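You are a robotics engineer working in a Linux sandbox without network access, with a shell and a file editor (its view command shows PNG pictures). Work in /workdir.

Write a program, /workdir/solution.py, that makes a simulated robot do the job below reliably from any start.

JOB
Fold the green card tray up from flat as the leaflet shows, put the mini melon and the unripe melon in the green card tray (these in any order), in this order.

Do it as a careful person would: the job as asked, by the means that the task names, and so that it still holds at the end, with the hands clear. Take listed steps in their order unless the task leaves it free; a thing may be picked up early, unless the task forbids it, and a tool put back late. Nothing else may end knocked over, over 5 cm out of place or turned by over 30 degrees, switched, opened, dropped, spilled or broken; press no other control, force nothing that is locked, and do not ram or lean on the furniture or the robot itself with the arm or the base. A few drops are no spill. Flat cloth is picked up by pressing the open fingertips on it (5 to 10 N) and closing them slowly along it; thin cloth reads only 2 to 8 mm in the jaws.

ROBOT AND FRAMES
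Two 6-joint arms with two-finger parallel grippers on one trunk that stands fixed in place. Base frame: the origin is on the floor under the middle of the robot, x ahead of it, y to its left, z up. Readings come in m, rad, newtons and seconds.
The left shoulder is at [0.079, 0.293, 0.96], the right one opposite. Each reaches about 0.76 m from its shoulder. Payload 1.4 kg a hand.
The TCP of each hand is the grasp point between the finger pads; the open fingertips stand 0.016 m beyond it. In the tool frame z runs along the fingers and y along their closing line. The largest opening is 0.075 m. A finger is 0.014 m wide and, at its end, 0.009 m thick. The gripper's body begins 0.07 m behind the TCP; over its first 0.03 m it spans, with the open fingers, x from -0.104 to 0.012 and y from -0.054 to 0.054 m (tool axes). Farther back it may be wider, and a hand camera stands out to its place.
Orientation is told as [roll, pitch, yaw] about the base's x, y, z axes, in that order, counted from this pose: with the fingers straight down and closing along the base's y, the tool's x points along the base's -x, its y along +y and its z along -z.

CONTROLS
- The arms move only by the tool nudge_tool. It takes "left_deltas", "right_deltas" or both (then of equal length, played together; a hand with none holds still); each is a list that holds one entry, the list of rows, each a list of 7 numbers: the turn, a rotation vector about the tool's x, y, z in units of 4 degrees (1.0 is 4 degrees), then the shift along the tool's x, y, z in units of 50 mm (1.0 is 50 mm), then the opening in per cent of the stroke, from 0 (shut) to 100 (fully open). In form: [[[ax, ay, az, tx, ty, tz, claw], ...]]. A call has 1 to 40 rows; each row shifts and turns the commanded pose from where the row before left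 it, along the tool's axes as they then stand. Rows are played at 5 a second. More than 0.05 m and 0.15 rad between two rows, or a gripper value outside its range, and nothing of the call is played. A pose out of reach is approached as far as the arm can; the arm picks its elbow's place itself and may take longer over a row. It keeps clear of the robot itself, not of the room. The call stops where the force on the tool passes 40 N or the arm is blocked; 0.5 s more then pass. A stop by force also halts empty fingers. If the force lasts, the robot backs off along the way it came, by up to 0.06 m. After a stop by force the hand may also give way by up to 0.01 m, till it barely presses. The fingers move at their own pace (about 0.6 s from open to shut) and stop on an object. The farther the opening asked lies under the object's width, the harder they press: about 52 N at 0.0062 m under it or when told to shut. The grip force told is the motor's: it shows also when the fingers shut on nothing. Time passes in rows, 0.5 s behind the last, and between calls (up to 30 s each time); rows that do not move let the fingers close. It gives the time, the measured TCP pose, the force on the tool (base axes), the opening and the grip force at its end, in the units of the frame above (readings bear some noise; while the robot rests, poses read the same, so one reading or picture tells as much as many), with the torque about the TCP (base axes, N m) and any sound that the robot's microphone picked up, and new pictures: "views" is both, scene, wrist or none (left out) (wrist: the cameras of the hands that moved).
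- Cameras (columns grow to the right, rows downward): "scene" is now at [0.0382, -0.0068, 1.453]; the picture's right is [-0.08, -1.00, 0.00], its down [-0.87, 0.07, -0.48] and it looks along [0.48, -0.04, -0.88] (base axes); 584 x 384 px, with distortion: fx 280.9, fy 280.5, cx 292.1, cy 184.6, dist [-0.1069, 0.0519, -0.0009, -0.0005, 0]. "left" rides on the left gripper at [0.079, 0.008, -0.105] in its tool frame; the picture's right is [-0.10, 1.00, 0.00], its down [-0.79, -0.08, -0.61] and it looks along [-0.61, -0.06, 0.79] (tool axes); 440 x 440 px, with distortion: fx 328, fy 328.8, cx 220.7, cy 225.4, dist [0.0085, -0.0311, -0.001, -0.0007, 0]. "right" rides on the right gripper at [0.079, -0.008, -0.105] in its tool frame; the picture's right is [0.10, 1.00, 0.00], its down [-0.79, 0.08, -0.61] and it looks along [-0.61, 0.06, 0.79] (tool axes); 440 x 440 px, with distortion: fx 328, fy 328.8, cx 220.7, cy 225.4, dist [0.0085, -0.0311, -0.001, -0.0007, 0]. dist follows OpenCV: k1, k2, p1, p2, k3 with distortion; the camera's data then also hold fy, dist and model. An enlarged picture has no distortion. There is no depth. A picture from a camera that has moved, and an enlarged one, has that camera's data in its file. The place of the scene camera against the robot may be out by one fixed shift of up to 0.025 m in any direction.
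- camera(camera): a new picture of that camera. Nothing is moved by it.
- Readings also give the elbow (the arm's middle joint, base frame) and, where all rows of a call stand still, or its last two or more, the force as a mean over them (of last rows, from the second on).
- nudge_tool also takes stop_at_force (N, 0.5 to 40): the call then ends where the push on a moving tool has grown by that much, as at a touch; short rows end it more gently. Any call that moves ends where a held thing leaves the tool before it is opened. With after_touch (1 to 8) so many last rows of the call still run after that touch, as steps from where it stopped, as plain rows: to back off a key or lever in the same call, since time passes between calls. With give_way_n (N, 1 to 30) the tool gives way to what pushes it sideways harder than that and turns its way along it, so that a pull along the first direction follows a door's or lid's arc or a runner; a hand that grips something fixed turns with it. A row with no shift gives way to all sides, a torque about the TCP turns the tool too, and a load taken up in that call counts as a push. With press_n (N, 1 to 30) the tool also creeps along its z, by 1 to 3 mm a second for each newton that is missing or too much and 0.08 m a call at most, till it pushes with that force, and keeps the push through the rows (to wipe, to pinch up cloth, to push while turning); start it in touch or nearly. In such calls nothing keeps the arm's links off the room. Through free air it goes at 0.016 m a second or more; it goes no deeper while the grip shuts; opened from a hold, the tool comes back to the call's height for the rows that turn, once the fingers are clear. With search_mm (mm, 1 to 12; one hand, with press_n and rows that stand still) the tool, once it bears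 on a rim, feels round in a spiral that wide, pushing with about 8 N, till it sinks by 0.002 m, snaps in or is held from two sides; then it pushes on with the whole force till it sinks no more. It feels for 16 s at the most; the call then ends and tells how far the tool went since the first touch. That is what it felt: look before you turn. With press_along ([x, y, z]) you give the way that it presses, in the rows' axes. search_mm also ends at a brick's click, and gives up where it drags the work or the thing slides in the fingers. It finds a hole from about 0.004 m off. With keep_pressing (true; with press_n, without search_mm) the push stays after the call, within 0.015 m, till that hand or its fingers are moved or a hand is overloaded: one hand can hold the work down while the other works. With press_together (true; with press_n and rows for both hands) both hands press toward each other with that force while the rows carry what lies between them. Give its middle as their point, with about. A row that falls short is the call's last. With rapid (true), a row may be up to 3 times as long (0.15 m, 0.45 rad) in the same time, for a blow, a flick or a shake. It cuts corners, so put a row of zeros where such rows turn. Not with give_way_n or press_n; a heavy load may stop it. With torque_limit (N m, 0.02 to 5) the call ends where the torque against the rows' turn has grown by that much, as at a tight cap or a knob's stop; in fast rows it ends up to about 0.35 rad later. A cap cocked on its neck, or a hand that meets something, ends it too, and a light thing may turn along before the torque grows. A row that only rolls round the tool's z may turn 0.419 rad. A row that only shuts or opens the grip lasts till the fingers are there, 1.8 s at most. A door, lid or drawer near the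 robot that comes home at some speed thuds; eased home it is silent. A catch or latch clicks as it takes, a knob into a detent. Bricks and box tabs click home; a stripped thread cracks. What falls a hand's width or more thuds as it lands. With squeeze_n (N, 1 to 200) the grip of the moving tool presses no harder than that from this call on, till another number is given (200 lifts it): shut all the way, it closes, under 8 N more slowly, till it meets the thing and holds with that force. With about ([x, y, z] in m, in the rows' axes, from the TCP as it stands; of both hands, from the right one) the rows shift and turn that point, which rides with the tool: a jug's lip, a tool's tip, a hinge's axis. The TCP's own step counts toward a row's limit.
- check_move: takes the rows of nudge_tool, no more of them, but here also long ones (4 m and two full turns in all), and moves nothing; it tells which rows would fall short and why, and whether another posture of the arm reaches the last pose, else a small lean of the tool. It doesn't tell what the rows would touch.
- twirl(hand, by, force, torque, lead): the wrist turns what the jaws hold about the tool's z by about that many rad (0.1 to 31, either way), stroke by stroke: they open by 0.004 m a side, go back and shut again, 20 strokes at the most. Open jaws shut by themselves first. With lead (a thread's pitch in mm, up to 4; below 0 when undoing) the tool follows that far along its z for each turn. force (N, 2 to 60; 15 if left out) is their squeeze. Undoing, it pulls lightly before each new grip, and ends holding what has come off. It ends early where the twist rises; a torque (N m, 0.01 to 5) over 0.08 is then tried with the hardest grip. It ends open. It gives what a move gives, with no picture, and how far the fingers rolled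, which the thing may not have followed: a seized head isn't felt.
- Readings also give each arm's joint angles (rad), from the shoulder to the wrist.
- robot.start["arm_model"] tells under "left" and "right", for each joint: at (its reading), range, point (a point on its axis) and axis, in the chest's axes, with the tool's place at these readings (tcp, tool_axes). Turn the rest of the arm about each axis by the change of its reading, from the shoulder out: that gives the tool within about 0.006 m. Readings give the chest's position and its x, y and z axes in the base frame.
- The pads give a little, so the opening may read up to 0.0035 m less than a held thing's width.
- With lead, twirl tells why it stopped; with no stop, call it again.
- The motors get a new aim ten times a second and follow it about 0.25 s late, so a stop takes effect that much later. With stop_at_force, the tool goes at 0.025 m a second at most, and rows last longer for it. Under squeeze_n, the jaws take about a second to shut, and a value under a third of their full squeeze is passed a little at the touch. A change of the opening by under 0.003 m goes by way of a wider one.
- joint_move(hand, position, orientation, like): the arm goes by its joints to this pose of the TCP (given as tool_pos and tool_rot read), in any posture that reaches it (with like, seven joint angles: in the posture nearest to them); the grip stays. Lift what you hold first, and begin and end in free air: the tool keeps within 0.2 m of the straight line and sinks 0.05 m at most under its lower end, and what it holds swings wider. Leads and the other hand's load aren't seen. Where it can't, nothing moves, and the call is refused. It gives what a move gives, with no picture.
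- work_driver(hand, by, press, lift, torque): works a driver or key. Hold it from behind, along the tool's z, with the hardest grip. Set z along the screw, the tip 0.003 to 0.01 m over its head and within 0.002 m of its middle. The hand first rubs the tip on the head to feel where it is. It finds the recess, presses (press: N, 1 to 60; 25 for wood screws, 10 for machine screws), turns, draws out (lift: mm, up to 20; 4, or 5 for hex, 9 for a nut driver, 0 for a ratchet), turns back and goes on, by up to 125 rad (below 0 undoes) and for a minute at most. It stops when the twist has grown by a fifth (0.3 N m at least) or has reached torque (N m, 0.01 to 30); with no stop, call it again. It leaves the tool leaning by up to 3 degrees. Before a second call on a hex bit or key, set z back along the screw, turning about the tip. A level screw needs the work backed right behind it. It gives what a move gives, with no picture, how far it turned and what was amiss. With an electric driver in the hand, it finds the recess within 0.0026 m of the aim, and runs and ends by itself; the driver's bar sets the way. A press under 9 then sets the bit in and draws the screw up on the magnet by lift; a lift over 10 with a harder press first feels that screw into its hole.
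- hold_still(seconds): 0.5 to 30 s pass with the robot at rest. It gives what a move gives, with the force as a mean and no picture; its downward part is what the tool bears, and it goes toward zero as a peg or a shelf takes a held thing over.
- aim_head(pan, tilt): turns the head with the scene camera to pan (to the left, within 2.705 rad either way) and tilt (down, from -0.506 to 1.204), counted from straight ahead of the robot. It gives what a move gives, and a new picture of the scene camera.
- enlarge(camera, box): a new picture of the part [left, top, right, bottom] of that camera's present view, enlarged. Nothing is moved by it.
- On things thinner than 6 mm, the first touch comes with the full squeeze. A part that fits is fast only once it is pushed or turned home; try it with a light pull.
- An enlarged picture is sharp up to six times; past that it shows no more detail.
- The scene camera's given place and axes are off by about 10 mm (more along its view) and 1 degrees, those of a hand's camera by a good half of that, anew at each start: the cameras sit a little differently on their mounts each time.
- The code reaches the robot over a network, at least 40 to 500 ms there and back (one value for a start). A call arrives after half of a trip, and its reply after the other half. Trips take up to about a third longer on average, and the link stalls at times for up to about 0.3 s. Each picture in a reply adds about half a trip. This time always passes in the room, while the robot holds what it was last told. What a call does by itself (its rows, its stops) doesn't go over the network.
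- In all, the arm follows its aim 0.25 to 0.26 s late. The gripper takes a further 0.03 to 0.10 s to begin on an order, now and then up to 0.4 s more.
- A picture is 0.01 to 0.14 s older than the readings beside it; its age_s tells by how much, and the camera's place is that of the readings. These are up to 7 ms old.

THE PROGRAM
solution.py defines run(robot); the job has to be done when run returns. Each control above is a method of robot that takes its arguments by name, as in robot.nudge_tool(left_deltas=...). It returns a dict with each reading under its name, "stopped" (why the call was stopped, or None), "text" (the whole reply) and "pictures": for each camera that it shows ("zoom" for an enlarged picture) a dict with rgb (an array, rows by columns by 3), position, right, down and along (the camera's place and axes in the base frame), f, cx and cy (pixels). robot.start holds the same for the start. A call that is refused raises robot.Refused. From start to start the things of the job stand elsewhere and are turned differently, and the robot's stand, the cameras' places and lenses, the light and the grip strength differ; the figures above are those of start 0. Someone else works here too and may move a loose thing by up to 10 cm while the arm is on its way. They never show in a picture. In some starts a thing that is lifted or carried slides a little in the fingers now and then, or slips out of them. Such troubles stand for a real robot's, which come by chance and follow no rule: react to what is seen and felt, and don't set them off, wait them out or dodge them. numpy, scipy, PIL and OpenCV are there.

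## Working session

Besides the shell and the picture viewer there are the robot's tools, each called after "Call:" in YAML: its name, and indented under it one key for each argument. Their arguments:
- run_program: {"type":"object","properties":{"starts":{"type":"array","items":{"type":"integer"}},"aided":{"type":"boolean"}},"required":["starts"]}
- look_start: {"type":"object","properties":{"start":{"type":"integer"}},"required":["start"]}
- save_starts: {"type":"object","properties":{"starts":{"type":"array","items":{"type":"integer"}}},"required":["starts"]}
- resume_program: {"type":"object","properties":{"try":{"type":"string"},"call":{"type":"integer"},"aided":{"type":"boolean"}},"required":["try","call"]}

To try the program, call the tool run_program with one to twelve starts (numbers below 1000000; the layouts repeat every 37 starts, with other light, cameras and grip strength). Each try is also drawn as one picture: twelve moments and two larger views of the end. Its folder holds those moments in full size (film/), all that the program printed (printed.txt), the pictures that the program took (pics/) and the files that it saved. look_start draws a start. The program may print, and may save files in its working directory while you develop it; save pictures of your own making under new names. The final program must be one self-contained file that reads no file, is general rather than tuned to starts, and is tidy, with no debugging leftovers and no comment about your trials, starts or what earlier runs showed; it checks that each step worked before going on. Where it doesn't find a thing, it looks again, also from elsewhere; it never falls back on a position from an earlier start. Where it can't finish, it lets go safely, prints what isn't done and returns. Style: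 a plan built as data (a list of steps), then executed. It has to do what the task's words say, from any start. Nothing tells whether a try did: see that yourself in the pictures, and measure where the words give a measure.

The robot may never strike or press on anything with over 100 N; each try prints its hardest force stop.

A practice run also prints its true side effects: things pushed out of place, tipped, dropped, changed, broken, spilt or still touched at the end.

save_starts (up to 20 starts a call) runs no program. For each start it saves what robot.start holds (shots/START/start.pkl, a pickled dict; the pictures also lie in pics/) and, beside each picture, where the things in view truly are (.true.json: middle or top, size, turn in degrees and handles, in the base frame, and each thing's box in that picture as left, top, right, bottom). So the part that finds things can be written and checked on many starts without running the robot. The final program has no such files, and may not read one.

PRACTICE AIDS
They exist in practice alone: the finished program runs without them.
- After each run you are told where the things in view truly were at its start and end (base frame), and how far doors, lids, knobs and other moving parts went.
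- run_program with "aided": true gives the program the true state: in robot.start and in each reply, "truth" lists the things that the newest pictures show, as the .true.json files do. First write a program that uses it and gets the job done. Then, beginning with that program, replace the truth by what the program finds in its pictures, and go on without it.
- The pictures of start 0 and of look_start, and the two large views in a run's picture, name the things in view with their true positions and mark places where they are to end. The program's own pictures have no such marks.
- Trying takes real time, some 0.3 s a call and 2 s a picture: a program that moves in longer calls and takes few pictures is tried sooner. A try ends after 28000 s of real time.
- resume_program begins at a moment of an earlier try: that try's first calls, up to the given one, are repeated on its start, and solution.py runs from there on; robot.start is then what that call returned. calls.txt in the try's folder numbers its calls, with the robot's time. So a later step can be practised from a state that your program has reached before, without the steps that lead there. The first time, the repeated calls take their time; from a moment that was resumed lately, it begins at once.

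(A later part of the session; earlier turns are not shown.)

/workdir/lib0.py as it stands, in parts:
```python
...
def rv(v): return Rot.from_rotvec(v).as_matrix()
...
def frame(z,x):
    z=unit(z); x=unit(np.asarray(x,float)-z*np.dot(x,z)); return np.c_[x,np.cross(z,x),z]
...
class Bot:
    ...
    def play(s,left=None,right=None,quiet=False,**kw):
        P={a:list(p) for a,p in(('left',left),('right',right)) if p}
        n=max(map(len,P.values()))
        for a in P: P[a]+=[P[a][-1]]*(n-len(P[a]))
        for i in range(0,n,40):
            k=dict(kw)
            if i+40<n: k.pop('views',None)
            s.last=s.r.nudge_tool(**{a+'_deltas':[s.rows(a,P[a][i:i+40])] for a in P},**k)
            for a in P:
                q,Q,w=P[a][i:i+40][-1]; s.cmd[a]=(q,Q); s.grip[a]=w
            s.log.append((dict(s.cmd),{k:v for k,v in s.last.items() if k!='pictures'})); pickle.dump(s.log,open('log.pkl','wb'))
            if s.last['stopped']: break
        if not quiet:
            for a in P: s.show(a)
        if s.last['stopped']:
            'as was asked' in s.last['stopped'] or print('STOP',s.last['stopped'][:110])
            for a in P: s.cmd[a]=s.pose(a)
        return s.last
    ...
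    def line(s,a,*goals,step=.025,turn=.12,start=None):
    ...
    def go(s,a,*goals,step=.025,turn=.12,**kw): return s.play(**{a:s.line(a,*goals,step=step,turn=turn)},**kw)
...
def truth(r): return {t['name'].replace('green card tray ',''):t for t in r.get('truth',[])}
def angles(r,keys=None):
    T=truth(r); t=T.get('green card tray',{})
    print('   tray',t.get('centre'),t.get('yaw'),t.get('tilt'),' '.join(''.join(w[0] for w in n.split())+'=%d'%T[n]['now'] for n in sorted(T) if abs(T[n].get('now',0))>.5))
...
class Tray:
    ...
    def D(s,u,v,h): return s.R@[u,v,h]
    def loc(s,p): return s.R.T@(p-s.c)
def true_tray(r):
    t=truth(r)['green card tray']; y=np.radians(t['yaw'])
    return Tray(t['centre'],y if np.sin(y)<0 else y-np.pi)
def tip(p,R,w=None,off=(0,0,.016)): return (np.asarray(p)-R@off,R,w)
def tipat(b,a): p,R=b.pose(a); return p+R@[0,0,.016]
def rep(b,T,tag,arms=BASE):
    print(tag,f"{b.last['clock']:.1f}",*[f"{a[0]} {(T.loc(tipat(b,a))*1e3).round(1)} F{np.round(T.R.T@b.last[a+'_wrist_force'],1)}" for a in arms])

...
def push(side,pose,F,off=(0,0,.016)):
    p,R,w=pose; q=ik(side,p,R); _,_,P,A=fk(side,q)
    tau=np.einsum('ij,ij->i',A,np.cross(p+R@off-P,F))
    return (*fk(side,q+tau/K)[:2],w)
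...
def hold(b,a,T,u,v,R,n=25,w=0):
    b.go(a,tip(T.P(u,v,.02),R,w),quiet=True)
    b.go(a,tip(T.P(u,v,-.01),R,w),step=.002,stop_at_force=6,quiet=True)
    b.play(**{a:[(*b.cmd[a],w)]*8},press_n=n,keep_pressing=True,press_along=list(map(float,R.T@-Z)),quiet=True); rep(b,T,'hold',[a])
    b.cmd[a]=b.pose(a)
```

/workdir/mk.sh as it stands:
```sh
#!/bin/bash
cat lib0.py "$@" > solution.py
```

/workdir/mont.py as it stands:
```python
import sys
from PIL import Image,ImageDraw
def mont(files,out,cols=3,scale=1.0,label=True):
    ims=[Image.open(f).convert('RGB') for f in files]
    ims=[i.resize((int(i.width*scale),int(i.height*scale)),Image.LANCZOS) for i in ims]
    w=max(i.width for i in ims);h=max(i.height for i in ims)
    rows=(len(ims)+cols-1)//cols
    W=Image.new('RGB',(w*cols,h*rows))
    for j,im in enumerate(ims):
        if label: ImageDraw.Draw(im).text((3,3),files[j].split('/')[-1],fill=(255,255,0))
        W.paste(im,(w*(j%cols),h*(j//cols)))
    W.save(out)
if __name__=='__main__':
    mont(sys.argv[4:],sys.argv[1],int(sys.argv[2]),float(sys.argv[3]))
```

Call:
resume_program:
  try: "runs/023_start21"
  call: 6
  aided: true

```text
start 21: the program ran to its end; ended at 27 s after 19 calls; force stops 0; side effects: melon tray is still touched; picture: runs/024_start21/film.png
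truly, at the start (base frame, m): green card tray middle [0.41, 0.066, 0.741], turned -60.0 degrees; mini melon middle [0.679, -0.071, 0.772], turned -18.0 degrees; green card tray inside top [0.413, 0.068, 0.743], turned -60.0 degrees; unripe melon middle [0.712, 0.023, 0.772], turned 162.0 degrees; green card tray left outer wall middle [0.331, 0.2, 0.741], turned to 0.0 degrees (shut 90.0, open 0.0); green card tray left wall top middle [0.314, 0.23, 0.741], turned to 0.0 degrees (shut 90.0, open 0.0); green card tray left back ear middle [0.419, 0.246, 0.741], turned to 0.0 degrees (shut 90.0, open 0.0); green card tray left inner wall middle [0.297, 0.259, 0.741], turned to 0.0 degrees (shut 90.0, open 0.0); leaflet middle [0.526, 0.331, 0.873], turned -36.0 degrees; green card tray left front ear middle [0.248, 0.146, 0.741], turned to 0.0 degrees (shut 90.0, open 0.0); green card tray right front ear middle [0.4, -0.115, 0.741], turned to 0.0 degrees (shut 90.0, open 0.0); green card tray back wall middle [0.497, 0.116, 0.741], turned to 0.0 degrees (shut 90.0, open 0.0); green card tray front wall middle [0.323, 0.015, 0.741], turned to 0.0 degrees (shut 90.0, open 0.0); green card tray right outer wall middle [0.488, -0.068, 0.741], turned to 0.0 degrees (shut 90.0, open 0.0); green card tray right wall top middle [0.505, -0.098, 0.741], turned to 0.0 degrees (shut 90.0, open 0.0); green card tray right inner wall middle [0.523, -0.128, 0.741], turned to 0.0 degrees (shut 90.0, open 0.0)
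truly, at the end (base frame, m): green card tray middle [0.409, 0.066, 0.741], turned -60.0 degrees; mini melon middle [0.679, -0.071, 0.772], turned -18.0 degrees; green card tray inside top [0.413, 0.068, 0.743], turned -60.0 degrees; unripe melon middle [0.712, 0.023, 0.772], turned 162.0 degrees; green card tray front wall middle [0.323, 0.015, 0.744], turned to 4.4 degrees (shut 90.0, open 0.0); green card tray back wall middle [0.496, 0.116, 0.741], turned to 0.0 degrees (shut 90.0, open 0.0); green card tray left outer wall middle [0.331, 0.199, 0.741], turned to 0.0 degrees (shut 90.0, open 0.0); green card tray left back ear middle [0.419, 0.246, 0.742], turned to 0.0 degrees (shut 90.0, open 0.0); green card tray left wall top middle [0.314, 0.23, 0.742], turned to -0.0 degrees (shut 90.0, open 0.0); green card tray right front ear middle [0.4, -0.115, 0.744], turned to -0.0 degrees (shut 90.0, open 0.0); green card tray left front ear middle [0.248, 0.146, 0.744], turned to 0.0 degrees (shut 90.0, open 0.0); green card tray right outer wall middle [0.488, -0.068, 0.741], turned to 0.0 degrees (shut 90.0, open 0.0); green card tray left inner wall middle [0.296, 0.259, 0.742], turned to -0.0 degrees (shut 90.0, open 0.0); green card tray right back ear middle [0.571, -0.015, 0.742], turned to 0.0 degrees (shut 90.0, open 0.0); green card tray right wall top middle [0.505, -0.098, 0.742], turned to -0.0 degrees (shut 90.0, open 0.0); green card tray right inner wall middle [0.523, -0.128, 0.742], turned to -0.0 degrees (shut 90.0, open 0.0)
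truly, parts that move: green card tray left outer wall turns from 90 (shut) to 0 (open) degrees: 0 at the start, 0 to 0 on the way, 0 at the end; green card tray left wall top turns from 90 (shut) to 0 (open) degrees: 0 at the start, 0 to 0 on the way, -0 at the end; green card tray left back ear turns from 90 (shut) to 0 (open) degrees: 0 at the start, 0 to 0 on the way, 0 at the end; green card tray left inner wall turns from 90 (shut) to 0 (open) degrees: 0 at the start, 0 to 0 on the way, -0 at the end; green card tray left front ear turns from 90 (shut) to 0 (open) degrees: 0 at the start, 0 to 0 on the way, 0 at the end; green card tray right front ear turns from 90 (shut) to 0 (open) degrees: 0 at the start, 0 to 0 on the way, -0 at the end; green card tray back wall turns from 90 (shut) to 0 (open) degrees: 0 at the start, 0 to 0 on the way, 0 at the end; green card tray front wall turns from 90 (shut) to 0 (open) degrees: 0 at the start, 0 to 20.9 on the way, 4.4 at the end
edge 16.1 r [   2.3 -132.4    2.8] F[  2.2 -11.6   1.5]
5 17.1 r [   1.7 -131.9    8.8] F[ 0.1 -8.1 -3.7]
       5.7 0 [   1. -101.    5.] [  -5.  -15.   -7. -124.    2.   19.]
10 18.2 r [   1.7 -130.9   13.7] F[-0.6 -6.6 -5. ]
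       10.1 0 [   1. -101.    7.] [  -6.  -16.   -6. -127.    4.   19.]
15 19.3 r [   2.  -130.1   17.9] F[-0.5 -6.9 -5.4]
       13.7 0 [   1. -101.    9.] [  -5.  -19.   -5. -127.    6.   18.]
20 20.8 r [   2.1 -129.1   21.7] F[ 0.2 -7.2 -5.8]
       17.2 0 [  0. -99.  11.] [  -4.  -20.   -8. -124.   10.   23.]
25 21.9 r [   2.5 -127.2   27.4] F[-0.5 -7.9 -5.2]
       20.9 0 [  0. -99.  13.] [  -6.  -17.   -9. -125.   10.   23.]
30 23.1 r [ -4.7 -91.9  36.9] F[-0.7  1.1 -2.2]
       4.4 0 [   1. -101.    4.] [ -7. -11.  -0. -12.   5.   1.]
35 24.2 r [ -5.1 -84.4  43.2] F[ 0.9 -1.4 -1.7]
       4.4 0 [   1. -101.    4.] [-5. -9.  5.  2.  6. -2.]
40 25.4 r [ -4.1 -80.8  47.8] F[ 0.5 -2.8  0.3]
       4.4 0 [   1. -101.    4.] [-4. -6.  6.  1.  4. -2.]
45 26.5 r [ -3.9 -78.1  51.7] F[ 0.6 -3.9  0.8]
       4.4 0 [   1. -101.    4.] [-2. -9. 15. -8.  7. -5.]
```

```bash
cd /workdir; python3 mont.py v/a.png 3 0.7 $(ls runs/024_start21/pics/*zoom.png | head -6)
```

```text
(no output)
```

View /workdir/v/a.png

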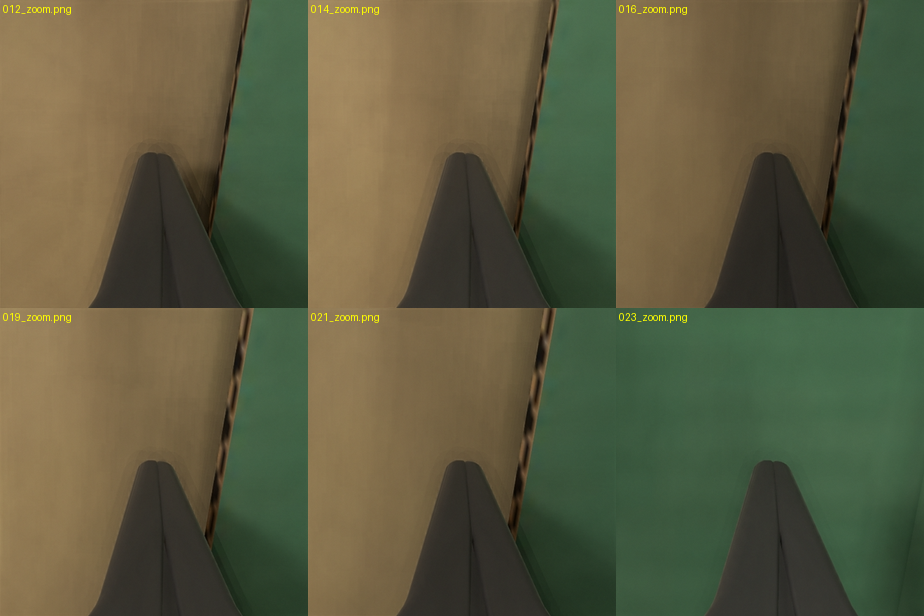

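```bash
cd /workdir
cat > e3.py <<'E'
def run(robot):
    b=Bot(robot); T=Tray([.41,.066],np.radians(-60))
    b.grip={'left':0,'right':0}
    RR=frame(T.D(0,.1,-1),-T.u); U=0.0; v=-.1325
    b.go('right',tip(T.P(U,-.145,.02),RR,0),quiet=True)
    b.go('right',tip(T.P(U,-.145,-.01),RR,0),step=.002,stop_at_force=6,quiet=True); rep(b,T,'touch',['right'])
    h=T.loc(tipat(b,'right'))[2]+.001
    b.play(right=[push('right',tip(T.P(U,-.145+.012*s,h),RR,0),T.D(0,10*s,0)) for s in np.linspace(0,1,6)],quiet=True); rep(b,T,'edge',['right'])
    def P(a):
        if a<np.pi/2: return T.P(U,v+.064*(1-np.cos(a)),h+max(.0,.064*np.sin(a)-np.interp(a,[.9,1.4],[.005,.016])))
        return T.P(U,v+.064-.048/np.tan(a),h+.048)
    F=lambda a:rv(-T.u*a)@T.D(0,np.interp(a,[.6,1.2],[9,0]),np.interp(a,[.1,.3],[0,6]))
    lo=5
    for hi in (20,35,50):
        b.play(right=[push('right',tip(P(a),RR,0),F(a)) for a in np.radians(np.linspace(lo,hi,6))],quiet=True,views='wrist'); rep(b,T,hi,['right']); angles(b.last); lo=hi
    b.go('right',(b.cmd['right'][0]+T.D(0,-.1,-.01),None,0),quiet=True,views='wrist'); angles(b.last)
    if truth(b.last)['front wall']['now']<10: return
    U=.06
    def P(a):
        if a<np.pi/2: return T.P(U,v+.064*(1-np.cos(a)),h+max(.003,.064*np.sin(a)-.016))
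        return T.P(U,v+.064-.048/np.tan(a),h+.048)
    for hi in (75,95,115):
        lo=np.radians(truth(b.last)['front wall']['now'])
        b.go('right',tip(P(lo)-T.v*.02,RR,0),tip(P(lo),RR,0),quiet=True)
        b.play(right=[push('right',tip(P(a),RR,0),F(a)) for a in np.linspace(lo,np.radians(hi),18)],quiet=True,views='wrist'); rep(b,T,hi,['right']); angles(b.last)
        b.go('right',(b.cmd['right'][0]+T.D(0,-.11,0),None,0),quiet=True,views='wrist'); angles(b.last)
    robot.hold_still(seconds=20); angles(robot.camera(camera='right'))
E
./mk.sh e3.py
```

```text
(no output)
```

Call:
resume_program:
  try: "runs/023_start21"
  call: 9
  aided: true

```text
start 21: the program crashed; ended at 37 s after 9 calls; force stops 0; side effects: melon tray is still touched; melon tray front is still touched; picture: runs/025_start21/film.png
truly, at the start (base frame, m): green card tray middle [0.41, 0.066, 0.741], turned -60.0 degrees; mini melon middle [0.679, -0.071, 0.772], turned -18.0 degrees; green card tray inside top [0.413, 0.068, 0.743], turned -60.0 degrees; unripe melon middle [0.712, 0.023, 0.772], turned 162.0 degrees; green card tray left outer wall middle [0.331, 0.2, 0.741], turned to 0.0 degrees (shut 90.0, open 0.0); green card tray left wall top middle [0.314, 0.23, 0.741], turned to 0.0 degrees (shut 90.0, open 0.0); green card tray left back ear middle [0.419, 0.246, 0.741], turned to 0.0 degrees (shut 90.0, open 0.0); green card tray left inner wall middle [0.297, 0.259, 0.741], turned to 0.0 degrees (shut 90.0, open 0.0); leaflet middle [0.526, 0.331, 0.873], turned -36.0 degrees; green card tray left front ear middle [0.248, 0.146, 0.741], turned to 0.0 degrees (shut 90.0, open 0.0); green card tray right front ear middle [0.4,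 -0.115, 0.741], turned to 0.0 degrees (shut 90.0, open 0.0); green card tray back wall middle [0.497, 0.116, 0.741], turned to 0.0 degrees (shut 90.0, open 0.0); green card tray front wall middle [0.323, 0.015, 0.741], turned to 0.0 degrees (shut 90.0, open 0.0); green card tray right outer wall middle [0.488, -0.068, 0.741], turned to 0.0 degrees (shut 90.0, open 0.0); green card tray right wall top middle [0.505, -0.098, 0.741], turned to 0.0 degrees (shut 90.0, open 0.0); green card tray right inner wall middle [0.523, -0.128, 0.741], turned to 0.0 degrees (shut 90.0, open 0.0)
truly, at the end (base frame, m): green card tray middle [0.409, 0.066, 0.741], turned -60.0 degrees; mini melon middle [0.679, -0.071, 0.772], turned -18.0 degrees; green card tray inside top [0.413, 0.068, 0.743], turned -60.0 degrees; unripe melon middle [0.712, 0.023, 0.772], turned 162.0 degrees; green card tray front wall middle [0.325, 0.016, 0.754], turned to 23.8 degrees (shut 90.0, open 0.0); green card tray back wall middle [0.496, 0.116, 0.741], turned to 0.0 degrees (shut 90.0, open 0.0); green card tray right front ear middle [0.402, -0.114, 0.754], turned to 0.0 degrees (shut 90.0, open 0.0); green card tray left outer wall middle [0.331, 0.199, 0.741], turned to 0.0 degrees (shut 90.0, open 0.0); green card tray left back ear middle [0.419, 0.246, 0.742], turned to 0.0 degrees (shut 90.0, open 0.0); green card tray left wall top middle [0.314, 0.229, 0.742], turned to -0.0 degrees (shut 90.0, open 0.0); green card tray right outer wall middle [0.488, -0.068, 0.741], turned to 0.0 degrees (shut 90.0, open 0.0); green card tray left front ear middle [0.25, 0.147, 0.754], turned to 0.0 degrees (shut 90.0, open 0.0); green card tray right wall top middle [0.505, -0.098, 0.742], turned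 to -0.0 degrees (shut 90.0, open 0.0); green card tray left inner wall middle [0.296, 0.259, 0.742], turned to -0.0 degrees (shut 90.0, open 0.0); green card tray right back ear middle [0.571, -0.015, 0.742], turned to 0.0 degrees (shut 90.0, open 0.0); green card tray right inner wall middle [0.523, -0.128, 0.742], turned to -0.0 degrees (shut 90.0, open 0.0)
truly, parts that move: green card tray left outer wall turns from 90 (shut) to 0 (open) degrees: 0 at the start, 0 to 0 on the way, 0 at the end; green card tray left wall top turns from 90 (shut) to 0 (open) degrees: 0 at the start, 0 to 0 on the way, -0 at the end; green card tray left back ear turns from 90 (shut) to 0 (open) degrees: 0 at the start, 0 to 0 on the way, 0 at the end; green card tray left inner wall turns from 90 (shut) to 0 (open) degrees: 0 at the start, 0 to 0 on the way, -0 at the end; green card tray left front ear turns from 90 (shut) to 0 (open) degrees: 0 at the start, 0 to 0 on the way, 0 at the end; green card tray right front ear turns from 90 (shut) to 0 (open) degrees: 0 at the start, 0 to 0 on the way, 0 at the end; green card tray back wall turns from 90 (shut) to 0 (open) degrees: 0 at the start, 0 to 0 on the way, 0 at the end; green card tray front wall turns from 90 (shut) to 0 (open) degrees: 0 at the start, 0 to 54.3 on the way, 23.8 at the end
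touch 26.6 r [   0.1 -144.3    2.1] F[-0.3 -0.4  1.6]
edge 28.4 r [   2.  -129.6    7.4] F[  0.5 -11.9   1.1]
20 30.1 r [   2.3 -125.    24. ] F[-1.4 -3.1 -3.2]
   tray [0.409, 0.066, 0.741] -60.0 0 fw=22
35 32.0 r [   2.6 -119.    36.6] F[ 0.3 -6.3 -3.9]
   tray [0.409, 0.066, 0.741] -60.0 0 fw=35
50 33.9 r [   2.3 -106.3   50.7] F[ 1.6 -9.1 -0.5]
   tray [0.409, 0.066, 0.741] -60.0 0 fw=54
   tray [0.409, 0.066, 0.741] -60.0 0 fw=23
Traceback (most recent call last):
  File "solution.py", line 160, in run
    b.play(right=[push('right',tip(P(a),RR,0),F(a)) for a in np.linspace(lo,np.radians(hi),18)],quiet=True,views='wrist'); rep(b,T,hi,['right']); angles(b.last)
    ~~~~~~^^^^^^^^^^^^^^^^^^^^^^^^^^^^^^^^^^^^^^^^^^^^^^^^^^^^^^^^^^^^^^^^^^^^^^^^^^^^^^^^^^^^^^^^^^^^^^^^^^^^^^^^^^^^^^^
  File "solution.py", line 48, in play
    s.last=s.r.nudge_tool(**{a+'_deltas':[s.rows(a,P[a][i:i+40])] for a in P},**k)
           ~~~~~~~~~~~~~~^^^^^^^^^^^^^^^^^^^^^^^^^^^^^^^^^^^^^^^^^^^^^^^^^^^^^^^^^
Refused: row 1 steps farther than a row can; nothing moved
```

```bash
cd /workdir; python3 - <<'E'
s=open('lib0.py').read()
s=s.replace("""        n=max(map(len,P.values()))
""","""        if len(P)==1:
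            for a in P: P[a]=s.line(a,*P[a],step=.048,turn=.14)
        n=max(map(len,P.values()))
""")
open('lib0.py','w').write(s)
E
cat runs/025_start21/calls.txt | tail -4; cat > e3.py <<'E'
def run(robot):
    b=Bot(robot); T=Tray([.41,.066],np.radians(-60))
    b.grip={'left':0,'right':0}
    RL=frame(T.D(.3,-.1,-1),T.D(-1,-1,0))
    b.go('left',tip(T.P(-.03,.015,.03),b.cmd['left'][1],0),tip(T.P(-.09,.03,.03),RL,0),quiet=True)
    hold(b,'left',T,-.09,.02,RL,30)
    RR=frame(T.D(-.15,.1,-1),-T.u); U=0.08; v=-.1325; h=.002
    F=lambda a:rv(-T.u*a)@T.D(0,np.interp(a,[.6,1.2],[6,0]),np.interp(a,[.1,.3],[0,6]))
    def P(a):
        if a<np.pi/2: return T.P(U,v+.064*(1-np.cos(a)),h+max(.003,.064*np.sin(a)-.016))
        return T.P(U,v+.064-.048*np.cos(a),h+.048*np.sin(a))
    for hi in (90,120,150):
        r=robot.camera(camera='right'); lo=np.radians(truth(r)['front wall']['now'])
        b.go('right',tip(P(lo)-T.v*.03,RR,0),tip(P(lo),RR,0),quiet=True)
        b.play(right=[push('right',tip(P(a),RR,0),F(a)*min(1,(a-lo)/.3)) for a in np.linspace(lo,np.radians(hi),20)],quiet=True,views='wrist'); rep(b,T,hi,['right']); angles(b.last)
        b.go('right',(b.cmd['right'][0]+T.D(0,0,.03),None,0),tip(T.P(U,-.16,.08),RR,0),quiet=True,views='wrist'); angles(b.last)
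    robot.hold_still(seconds=20); angles(robot.camera(camera='right'))
E
./mk.sh e3.py
```

```text
14 32.0 s nudge_tool
15 33.9 s nudge_tool
16 35.5 s nudge_tool
17 37.1 s nudge_tool
```

Call:
resume_program:
  try: "runs/025_start21"
  call: 16
  aided: true

```text
start 21: the program ran to its end; ended at 87 s after 18 calls; force stops 0; side effects: melon tray is still touched; picture: runs/026_start21/film.png
truly, at the start (base frame, m): green card tray middle [0.41, 0.066, 0.741], turned -60.0 degrees; mini melon middle [0.679, -0.071, 0.772], turned -18.0 degrees; green card tray inside top [0.413, 0.068, 0.743], turned -60.0 degrees; unripe melon middle [0.712, 0.023, 0.772], turned 162.0 degrees; green card tray left outer wall middle [0.331, 0.2, 0.741], turned to 0.0 degrees (shut 90.0, open 0.0); green card tray left wall top middle [0.314, 0.23, 0.741], turned to 0.0 degrees (shut 90.0, open 0.0); green card tray left back ear middle [0.419, 0.246, 0.741], turned to 0.0 degrees (shut 90.0, open 0.0); green card tray left inner wall middle [0.297, 0.259, 0.741], turned to 0.0 degrees (shut 90.0, open 0.0); leaflet middle [0.526, 0.331, 0.873], turned -36.0 degrees; green card tray left front ear middle [0.248, 0.146, 0.741], turned to 0.0 degrees (shut 90.0, open 0.0); green card tray right front ear middle [0.4, -0.115, 0.741], turned to 0.0 degrees (shut 90.0, open 0.0); green card tray back wall middle [0.497, 0.116, 0.741], turned to 0.0 degrees (shut 90.0, open 0.0); green card tray front wall middle [0.323, 0.015, 0.741], turned to 0.0 degrees (shut 90.0, open 0.0); green card tray right outer wall middle [0.488, -0.068, 0.741], turned to 0.0 degrees (shut 90.0, open 0.0); green card tray right wall top middle [0.505, -0.098, 0.741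], turned to 0.0 degrees (shut 90.0, open 0.0); green card tray right inner wall middle [0.523, -0.128, 0.741], turned to 0.0 degrees (shut 90.0, open 0.0)
truly, at the end (base frame, m): green card tray middle [0.424, 0.067, 0.741], turned -53.0 degrees; mini melon middle [0.679, -0.071, 0.772], turned -18.0 degrees; green card tray inside top [0.427, 0.069, 0.743], turned -53.0 degrees; unripe melon middle [0.712, 0.023, 0.772], turned 162.0 degrees; green card tray left outer wall middle [0.332, 0.191, 0.742], turned to 0.1 degrees (shut 90.0, open 0.0); green card tray left back ear middle [0.414, 0.247, 0.742], turned to 0.3 degrees (shut 90.0, open 0.0); green card tray left wall top middle [0.311, 0.219, 0.742], turned to -0.0 degrees (shut 90.0, open 0.0); green card tray back wall middle [0.505, 0.127, 0.742], turned to 0.1 degrees (shut 90.0, open 0.0); green card tray left front ear middle [0.269, 0.14, 0.769], turned to -1.3 degrees (shut 90.0, open 0.0); green card tray left inner wall middle [0.29, 0.247, 0.742], turned to -0.0 degrees (shut 90.0, open 0.0); green card tray front wall middle [0.359, 0.019, 0.771], turned to 67.8 degrees (shut 90.0, open 0.0); green card tray right front ear middle [0.449, -0.103, 0.769], turned to -1.3 degrees (shut 90.0, open 0.0); leaflet middle [0.526, 0.331, 0.873], turned -36.0 degrees; green card tray right outer wall middle [0.517, -0.057, 0.742], turned to 0.3 degrees (shut 90.0, open 0.0); green card tray right wall top middle [0.538, -0.085, 0.742], turned to -0.1 degrees (shut 90.0, open 0.0); green card tray right back ear middle [0.594, 0.005, 0.742], turned to -0.0 degrees (shut 90.0, open 0.0)
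truly, parts that move: green card tray left outer wall turns from 90 (shut) to 0 (open) degrees: 0 at the start, 0 to 0.3 on the way, 0.1 at the end; green card tray left wall top turns from 90 (shut) to 0 (open) degrees: 0 at the start, 0 to 0 on the way, -0 at the end; green card tray left back ear turns from 90 (shut) to 0 (open) degrees: 0 at the start, 0 to 0.3 on the way, 0.3 at the end; green card tray left inner wall turns from 90 (shut) to 0 (open) degrees: 0 at the start, 0 to 0 on the way, -0 at the end; green card tray left front ear turns from 90 (shut) to 0 (open) degrees: 0 at the start, -1.4 to 0 on the way, -1.3 at the end; green card tray right front ear turns from 90 (shut) to 0 (open) degrees: 0 at the start, -1.4 to 0 on the way, -1.3 at the end; green card tray back wall turns from 90 (shut) to 0 (open) degrees: 0 at the start, 0 to 0.1 on the way, 0.1 at the end; green card tray front wall turns from 90 (shut) to 0 (open) degrees: 0 at the start, 0 to 135 on the way, 67.8 at the end
hold 41.3 l [-91.5  27.5   1.7] F[-3.4  1.4 29.8]
90 47.8 r [ 87.6 -63.9  52.9] F[ 2.4 -8.5  2.4]
   tray [0.419, 0.067, 0.741] -55.0 0 fw=83
   tray [0.424, 0.068, 0.741] -54.0 0 fw=40
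120 56.1 r [ 77.  -44.4  47.6] F[-0.4 -7.1  4.2]
   tray [0.424, 0.068, 0.741] -53.0 0 fw=99
   tray [0.424, 0.067, 0.741] -53.0 0 fw=48
150 64.5 r [ 75.2 -21.1  29.7] F[-1.2 -5.2  9.2]
   tray [0.424, 0.067, 0.741] -53.0 0 fw=135 lfe=-1
   tray [0.424, 0.067, 0.741] -53.0 0 fw=67 lfe=-1 rfe=-1
   tray [0.424, 0.067, 0.741] -53.0 0 fw=67 lfe=-1 rfe=-1
```

```bash
cd /workdir
tail -2 runs/026_start21/calls.txt; cat > e3.py <<'E'
def look(b):
    r=b.r.camera(camera='scene'); angles(r); return true_tray(r),truth(r)
def run(robot):
    b=Bot(robot); T,t=look(b)
    b.grip={'left':0,'right':0}
    RR=frame(T.D(-.2,.1,-1),-T.u); U=0.07; v0=-.069-.009+.004; h=.002
    F=lambda a:rv(-T.u*a)@T.D(0,0,8)
    def P(a): return T.P(U,v0-.05*np.cos(a)-.0015*np.sin(a),h+.0015+.05*np.sin(a)-.0015*np.cos(a))
    b.go('right',tip(P(1.2)-T.v*.03,RR,0),quiet=True)
    lo=1.2
    for hi in np.radians((150,180)):
        b.play(right=[push('right',tip(P(a),RR,0),F(a)*min(1,(a-1.2)/.6)) for a in np.linspace(lo,hi,16)],quiet=True,views='wrist'); rep(b,T,round(hi,1),['right']); angles(b.last); lo=hi
    b.play(right=[push('right',tip(P(np.pi),RR,0),-Z*f) for f in (12,16,20,20)],quiet=True,views='wrist'); rep(b,T,'press',['right']); angles(b.last)
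    b.play(right=[tip(P(a),RR,0) for a in np.linspace(np.pi,1.1,12)],quiet=True); b.go('right',tip(T.P(U,-.13,.1),RR,0),quiet=True)
    T,t=look(b)
    # ear: one finger goes round the hinge
    RR=frame(-Z,-T.u); r=.048
    Q=lambda a,hh=.03:T.P(.12+r*np.cos(a)+.012*np.sin(a),-.069+.004+r*np.sin(a)-.012*np.cos(a),hh)
    b.go('right',tip(Q(-.5,.1),RR,0),tip(Q(-.5),RR,0),quiet=True); lo=-.5
    for hi in np.radians((90,135,180,195)):
        b.play(right=[tip(Q(a),RR,0) for a in np.linspace(lo,hi,10)],quiet=True,views='wrist'); rep(b,T,round(hi,1),['right']); angles(b.last); lo=hi
    b.go('right',tip(Q(2.2),RR,0),tip(Q(2.2,.1),RR,0),quiet=True); look(b)
E
./mk.sh e3.py
```

```text
33 87.3 s hold_still
34 87.4 s camera
```

Call:
resume_program:
  try: "runs/026_start21"
  call: 33
  aided: true

```text
start 21: the program ran to its end; ended at 115 s after 15 calls; force stops 1, the hardest at 40 N; side effects: melon tray is still touched; picture: runs/027_start21/film.png
truly, at the start (base frame, m): green card tray middle [0.41, 0.066, 0.741], turned -60.0 degrees; mini melon middle [0.679, -0.071, 0.772], turned -18.0 degrees; green card tray inside top [0.413, 0.068, 0.743], turned -60.0 degrees; unripe melon middle [0.712, 0.023, 0.772], turned 162.0 degrees; green card tray left outer wall middle [0.331, 0.2, 0.741], turned to 0.0 degrees (shut 90.0, open 0.0); green card tray left wall top middle [0.314, 0.23, 0.741], turned to 0.0 degrees (shut 90.0, open 0.0); green card tray left back ear middle [0.419, 0.246, 0.741], turned to 0.0 degrees (shut 90.0, open 0.0); green card tray left inner wall middle [0.297, 0.259, 0.741], turned to 0.0 degrees (shut 90.0, open 0.0); leaflet middle [0.526, 0.331, 0.873], turned -36.0 degrees; green card tray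 left front ear middle [0.248, 0.146, 0.741], turned to 0.0 degrees (shut 90.0, open 0.0); green card tray right front ear middle [0.4, -0.115, 0.741], turned to 0.0 degrees (shut 90.0, open 0.0); green card tray back wall middle [0.497, 0.116, 0.741], turned to 0.0 degrees (shut 90.0, open 0.0); green card tray front wall middle [0.323, 0.015, 0.741], turned to 0.0 degrees (shut 90.0, open 0.0); green card tray right outer wall middle [0.488, -0.068, 0.741], turned to 0.0 degrees (shut 90.0, open 0.0); green card tray right wall top middle [0.505, -0.098, 0.741], turned to 0.0 degrees (shut 90.0, open 0.0); green card tray right inner wall middle [0.523, -0.128, 0.741], turned to 0.0 degrees (shut 90.0, open 0.0)
truly, at the end (base frame, m): green card tray middle [0.424, 0.066, 0.741], turned -53.0 degrees; mini melon middle [0.679, -0.071, 0.772], turned -18.0 degrees; green card tray inside top [0.427, 0.069, 0.743], turned -53.0 degrees; unripe melon middle [0.712, 0.023, 0.772], turned 162.0 degrees; green card tray left outer wall middle [0.331, 0.191, 0.742], turned to 0.1 degrees (shut 90.0, open 0.0); green card tray left back ear middle [0.413, 0.247, 0.742], turned to 0.3 degrees (shut 90.0, open 0.0); green card tray left wall top middle [0.31, 0.219, 0.742], turned to -0.0 degrees (shut 90.0, open 0.0); green card tray back wall middle [0.504, 0.126, 0.742], turned to 0.1 degrees (shut 90.0, open 0.0); green card tray right outer wall middle [0.516, -0.058, 0.742], turned to 0.2 degrees (shut 90.0, open 0.0); green card tray right front ear middle [0.44, -0.11, 0.761], turned to -0.0 degrees (shut 90.0, open 0.0); green card tray left inner wall middle [0.29, 0.246, 0.742], turned to -0.0 degrees (shut 90.0, open 0.0); green card tray left front ear middle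 [0.259, 0.132, 0.761], turned to 0.0 degrees (shut 90.0, open 0.0); green card tray right wall top middle [0.537, -0.086, 0.742], turned to 0.0 degrees (shut 90.0, open 0.0); green card tray front wall middle [0.349, 0.011, 0.762], turned to 39.5 degrees (shut 90.0, open 0.0); green card tray right inner wall middle [0.557, -0.114, 0.742], turned to -0.0 degrees (shut 90.0, open 0.0); green card tray right back ear middle [0.593, 0.004, 0.742], turned to 0.2 degrees (shut 90.0, open 0.0)
truly, parts that move: green card tray left outer wall turns from 90 (shut) to 0 (open) degrees: 0 at the start, 0 to 0.2 on the way, 0.1 at the end; green card tray left wall top turns from 90 (shut) to 0 (open) degrees: 0 at the start, 0 to 0 on the way, -0 at the end; green card tray left back ear turns from 90 (shut) to 0 (open) degrees: 0 at the start, 0 to 0.3 on the way, 0.3 at the end; green card tray left inner wall turns from 90 (shut) to 0 (open) degrees: 0 at the start, 0 to 0 on the way, -0 at the end; green card tray left front ear turns from 90 (shut) to 0 (open) degrees: 0 at the start, 0 to 0 on the way, 0 at the end; green card tray right front ear turns from 90 (shut) to 0 (open) degrees: 0 at the start, 0 to 0 on the way, -0 at the end; green card tray back wall turns from 90 (shut) to 0 (open) degrees: 0 at the start, 0 to 0.1 on the way, 0.1 at the end; green card tray front wall turns from 90 (shut) to 0 (open) degrees: 0 at the start, 0 to 82.8 on the way, 39.5 at the end
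   tray [0.424, 0.066, 0.741] -53.0 0 fw=39
2.6 91.0 r [ 74.1 -19.7  25.4] F[-1.  -5.3  0.7]
   tray [0.424, 0.066, 0.741] -53.0 0 fw=39
3.1 94.8 r [ 72.8 -25.8   1.2] F[ 4.   0.1 10.3]
   tray [0.424, 0.066, 0.741] -53.0 0 fw=39
press 96.2 r [ 72.1 -29.5  -3.5] F[ 6.8 -0.6 26.6]
   tray [0.424, 0.066, 0.741] -53.0 0 fw=39
   tray [0.424, 0.066, 0.741] -53.0 0 fw=39
1.6 105.1 r [131.  -13.8  32.7] F[-0.8 -8.8  1.2]
   tray [0.424, 0.066, 0.741] -53.0 0 fw=39
2.4 107.7 r [ 93.8 -20.9  30.1] F[ 1.3  5.9 -1. ]
   tray [0.424, 0.066, 0.741] -53.0 0 fw=39
3.1 110.3 r [ 71.5 -51.7  30. ] F[ 0.3  5.3 -1.1]
   tray [0.424, 0.066, 0.741] -53.0 0 fw=39
3.4 113.0 r [ 69.3 -64.   30. ] F[ 0.6  4.  -0.2]
   tray [0.424, 0.066, 0.741] -53.0 0 fw=39
   tray [0.424, 0.066, 0.741] -53.0 0 fw=39
```

```bash
cd /workdir; ls runs/026_start21/pics/*.png | tail -4; python3 mont.py v/a.png 3 0.9 $(ls runs/026_start21/pics/*right.png | tail -3 | head -2) $(ls runs/026_start21/film/*|sed -n 11p)
```

```text
runs/026_start21/pics/040_right.png
runs/026_start21/pics/042_right.png
runs/026_start21/pics/044_right.png
runs/026_start21/pics/047_right.png
```

View /workdir/v/a.png

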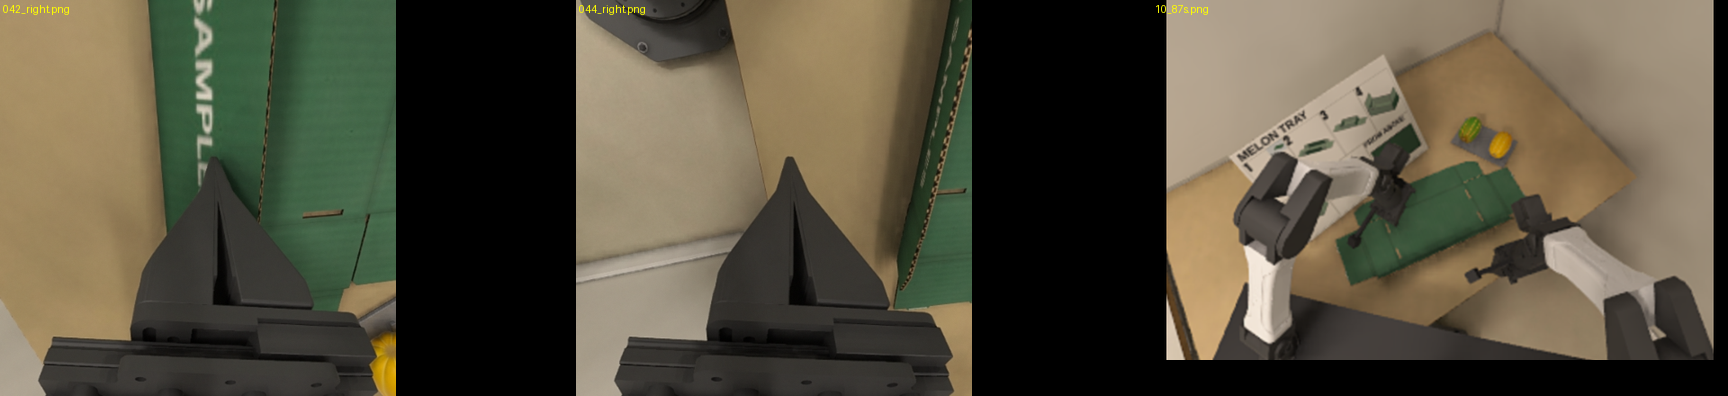

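```bash
cd /workdir; cat > e3.py <<'E'
def look(b):
    r=b.r.camera(camera='scene'); angles(r); return true_tray(r),truth(r)
def run(robot):
    b=Bot(robot); T,t=look(b)
    b.grip={'left':0,'right':0}
    RL=frame(T.D(.15,-.3,-1),T.D(-1,-1,0))
    b.go('left',tip(T.P(-.03,.015,.03),b.cmd['left'][1],0),tip(T.P(-.08,.03,.03),RL,0),quiet=True)
    hold(b,'left',T,-.08,.03,RL,30)
    RR=frame(T.D(-.25,.1,-1),-T.u); U=0.06; v0=-.069-.009+.009; h=.002
    F=lambda a:rv(-T.u*a)@T.D(0,np.interp(a,[.6,1.2],[5,0]),7)
    def P(a):
        if a<np.pi/2: return T.P(U,v0-.064*np.cos(a),h+max(.003,.064*np.sin(a)-.016))
        return T.P(U,v0-.048*np.cos(a),h+.0015+.048*np.sin(a)-.0015*np.cos(a))
    lo=l0=np.radians(t['front wall']['now'])
    b.go('right',tip(P(lo)-T.v*.03,RR,0),tip(P(lo),RR,0),quiet=True)
    for hi in np.radians((90,150,180)):
        b.play(right=[push('right',tip(P(a),RR,0),F(a)*min(1,(a-l0)/.3)) for a in np.linspace(lo,hi,14)],quiet=True,views='wrist'); rep(b,T,round(hi,1),['right']); angles(b.last); lo=hi
    b.play(right=[push('right',tip(P(np.pi),RR,0),-Z*f) for f in (12,16,16)],quiet=True,views='wrist'); rep(b,T,'press',['right']); angles(b.last)
    b.play(right=[tip(P(a),RR,0) for a in np.linspace(np.pi,1.1,12)],quiet=True); b.go('right',tip(T.P(U,-.13,.1),RR,0),quiet=True)
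    T,t=look(b)
    if t['front wall']['now']<70: return
    RR=frame(-Z,-T.u); r=.048
    Q=lambda a,hh=.03:T.P(.12+r*np.cos(a)+.012*np.sin(a),-.069+.006+r*np.sin(a)-.012*np.cos(a),hh)
    b.go('right',tip(Q(-.5,.1),RR,0),tip(Q(-.5),RR,0),quiet=True); lo=-.5
    for hi in np.radians((90,135,180,195)):
        b.play(right=[tip(Q(a),RR,0) for a in np.linspace(lo,hi,10)],quiet=True,views='wrist'); rep(b,T,round(hi,1),['right']); angles(b.last); lo=hi
    b.go('right',tip(Q(2.2),RR,0),tip(Q(2.2,.1),RR,0),quiet=True); look(b)
E
./mk.sh e3.py
```

```text
(no output)
```

Call:
resume_program:
  try: "runs/025_start21"
  call: 16
  aided: true

```text
start 21: the program ran to its end; ended at 74 s after 20 calls; force stops 1, the hardest at 44 N; side effects: melon tray is still touched; picture: runs/028_start21/film.png
truly, at the start (base frame, m): green card tray middle [0.41, 0.066, 0.741], turned -60.0 degrees; mini melon middle [0.679, -0.071, 0.772], turned -18.0 degrees; green card tray inside top [0.413, 0.068, 0.743], turned -60.0 degrees; unripe melon middle [0.712, 0.023, 0.772], turned 162.0 degrees; green card tray left outer wall middle [0.331, 0.2, 0.741], turned to 0.0 degrees (shut 90.0, open 0.0); green card tray left wall top middle [0.314, 0.23, 0.741], turned to 0.0 degrees (shut 90.0, open 0.0); green card tray left back ear middle [0.419, 0.246, 0.741], turned to 0.0 degrees (shut 90.0, open 0.0); green card tray left inner wall middle [0.297, 0.259, 0.741], turned to 0.0 degrees (shut 90.0, open 0.0); leaflet middle [0.526, 0.331, 0.873], turned -36.0 degrees; green card tray left front ear middle [0.248, 0.146, 0.741], turned to 0.0 degrees (shut 90.0, open 0.0); green card tray right front ear middle [0.4, -0.115, 0.741], turned to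 0.0 degrees (shut 90.0, open 0.0); green card tray back wall middle [0.497, 0.116, 0.741], turned to 0.0 degrees (shut 90.0, open 0.0); green card tray front wall middle [0.323, 0.015, 0.741], turned to 0.0 degrees (shut 90.0, open 0.0); green card tray right outer wall middle [0.488, -0.068, 0.741], turned to 0.0 degrees (shut 90.0, open 0.0); green card tray right wall top middle [0.505, -0.098, 0.741], turned to 0.0 degrees (shut 90.0, open 0.0); green card tray right inner wall middle [0.523, -0.128, 0.741], turned to 0.0 degrees (shut 90.0, open 0.0)
truly, at the end (base frame, m): green card tray middle [0.417, 0.091, 0.741], turned -49.0 degrees; mini melon middle [0.68, -0.071, 0.772], turned -18.0 degrees; green card tray inside top [0.42, 0.093, 0.743], turned -49.0 degrees; unripe melon middle [0.712, 0.023, 0.772], turned 162.0 degrees; green card tray right front ear middle [0.464, -0.07, 0.772], turned to 1.3 degrees (shut 90.0, open 0.0); green card tray left outer wall middle [0.315, 0.207, 0.742], turned to 0.2 degrees (shut 90.0, open 0.0); green card tray back wall middle [0.493, 0.157, 0.742], turned to 0.2 degrees (shut 90.0, open 0.0); green card tray left back ear middle [0.392, 0.27, 0.742], turned to 1.2 degrees (shut 90.0, open 0.0); green card tray right outer wall middle [0.519, -0.026, 0.742], turned to 0.1 degrees (shut 90.0, open 0.0); green card tray left wall top middle [0.292, 0.233, 0.742], turned to -0.0 degrees (shut 90.0, open 0.0); green card tray front wall middle [0.364, 0.044, 0.773], turned to 85.9 degrees (shut 90.0, open 0.0); green card tray right wall top middle [0.542, -0.052, 0.742], turned to 0.8 degrees (shut 90.0, open 0.0); green card tray left front ear middle [0.258, 0.149, 0.771], turned to -18.9 degrees (shut 90.0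, open 0.0); green card tray left inner wall middle [0.269, 0.259, 0.742], turned to -0.0 degrees (shut 90.0, open 0.0); green card tray right inner wall middle [0.565, -0.078, 0.742], turned to 0.2 degrees (shut 90.0, open 0.0); green card tray right back ear middle [0.591, 0.042, 0.742], turned to 0.1 degrees (shut 90.0, open 0.0)
truly, parts that move: green card tray left outer wall turns from 90 (shut) to 0 (open) degrees: 0 at the start, 0 to 1.4 on the way, 0.2 at the end; green card tray left wall top turns from 90 (shut) to 0 (open) degrees: 0 at the start, -0.1 to 0 on the way, -0 at the end; green card tray left back ear turns from 90 (shut) to 0 (open) degrees: 0 at the start, 0 to 1.3 on the way, 1.2 at the end; green card tray left inner wall turns from 90 (shut) to 0 (open) degrees: 0 at the start, -0.1 to 0 on the way, -0 at the end; green card tray left front ear turns from 90 (shut) to 0 (open) degrees: 0 at the start, -42.1 to 0 on the way, -18.9 at the end; green card tray right front ear turns from 90 (shut) to 0 (open) degrees: 0 at the start, -34 to 11.6 on the way, 1.3 at the end; green card tray back wall turns from 90 (shut) to 0 (open) degrees: 0 at the start, 0 to 0.2 on the way, 0.2 at the end; green card tray front wall turns from 90 (shut) to 0 (open) degrees: 0 at the start, 0 to 150.5 on the way, 85.9 at the end
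   tray [0.409, 0.066, 0.741] -60.0 0 fw=23
hold 41.3 l [-81.9  30.1   1.1] F[-1.9  4.9 29.1]
1.6 46.5 r [ 63.5 -65.5  51.9] F[ 0.7 -8.5 -1.1]
   tray [0.411, 0.066, 0.742] -59.0 0 fw=94
2.6 49.9 r [ 61.  -28.4  30.6] F[ 1.9 -6.2 13.4]
   tray [0.412, 0.066, 0.741] -58.0 0 fw=141 lfe=-11 rfe=-11
3.1 53.4 r [ 59.2 -29.5  14.7] F[ 9.1 -4.8 29.9]
   tray [0.412, 0.066, 0.741] -58.0 0 fw=150 lfe=-42 rfe=-34
STOP stopped in row 3 (right hand): the force on the tool passed its limit at 44 N (the readings are from after the
press 54.5 r [ 56.3 -27.8  24.7] F[ 3.5 -1.5 11.8]
   tray [0.413, 0.068, 0.741] -58.0 0 fw=147 lfe=-35 low=0 rfe=-28
   tray [0.413, 0.068, 0.741] -58.0 0 fw=85 lfe=-19 low=0 rfe=-14
1.6 63.6 r [155.1 -47.8  25. ] F[ 8.4 -7.  11.5]
   tray [0.413, 0.068, 0.744] -57.0 1 fw=125 lbe=1 lfe=-19 low=1 rfe=11 row=-6 rwt=5
2.4 66.4 r [132.3 -37.9  24.6] F[11.5  0.6 13.4]
   tray [0.405, 0.088, 0.744] -55.0 1 fw=127 lbe=1 lfe=-19 low=1 rfe=11 row=-6 rwt=5
3.1 69.0 r [ 78.  -57.9  16.5] F[ 0.6  4.5 -0.7]
   tray [0.411, 0.091, 0.741] -52.0 0 fw=100 lbe=1 lfe=-18 rfe=1 rwt=1
3.4 71.6 r [ 75.  -69.   17.1] F[ 0.4  5.7 -1.9]
   tray [0.411, 0.091, 0.741] -52.0 0 fw=88 lbe=1 lfe=-18 rfe=1 rwt=1
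   tray [0.417, 0.091, 0.741] -49.0 0 fw=86 lbe=1 lfe=-18 rfe=1 rwt=0
```

```bash
cd /workdir
python3 - <<'E'
s=open('e3.py').read()
i=s.index("    lo=l0=")
s=s[:i]+"""    now=t['front wall']['now']
    for wait in (0,0,10,30,30):
        lo=np.radians(now); hi=np.radians(122)
        b.go('right',tip(P(lo)-T.v*.02,RR,0),tip(P(lo),RR,0),quiet=True)
        b.play(right=[push('right',tip(P(a),RR,0),F(a)*min(1,(a-lo)/.3)) for a in np.linspace(lo,hi,16)],quiet=True)
        if wait: robot.hold_still(seconds=wait)
        top=truth(robot.camera(camera='right'))['front wall']['now']
        b.play(right=[tip(P(a),RR,0) for a in np.linspace(hi,.6,8)],quiet=True,views='wrist')
        now=truth(b.last)['front wall']['now']; print(wait,top,now)
"""
open('e4.py','w').write(s)
E
./mk.sh e4.py
```

```text
(no output)
```

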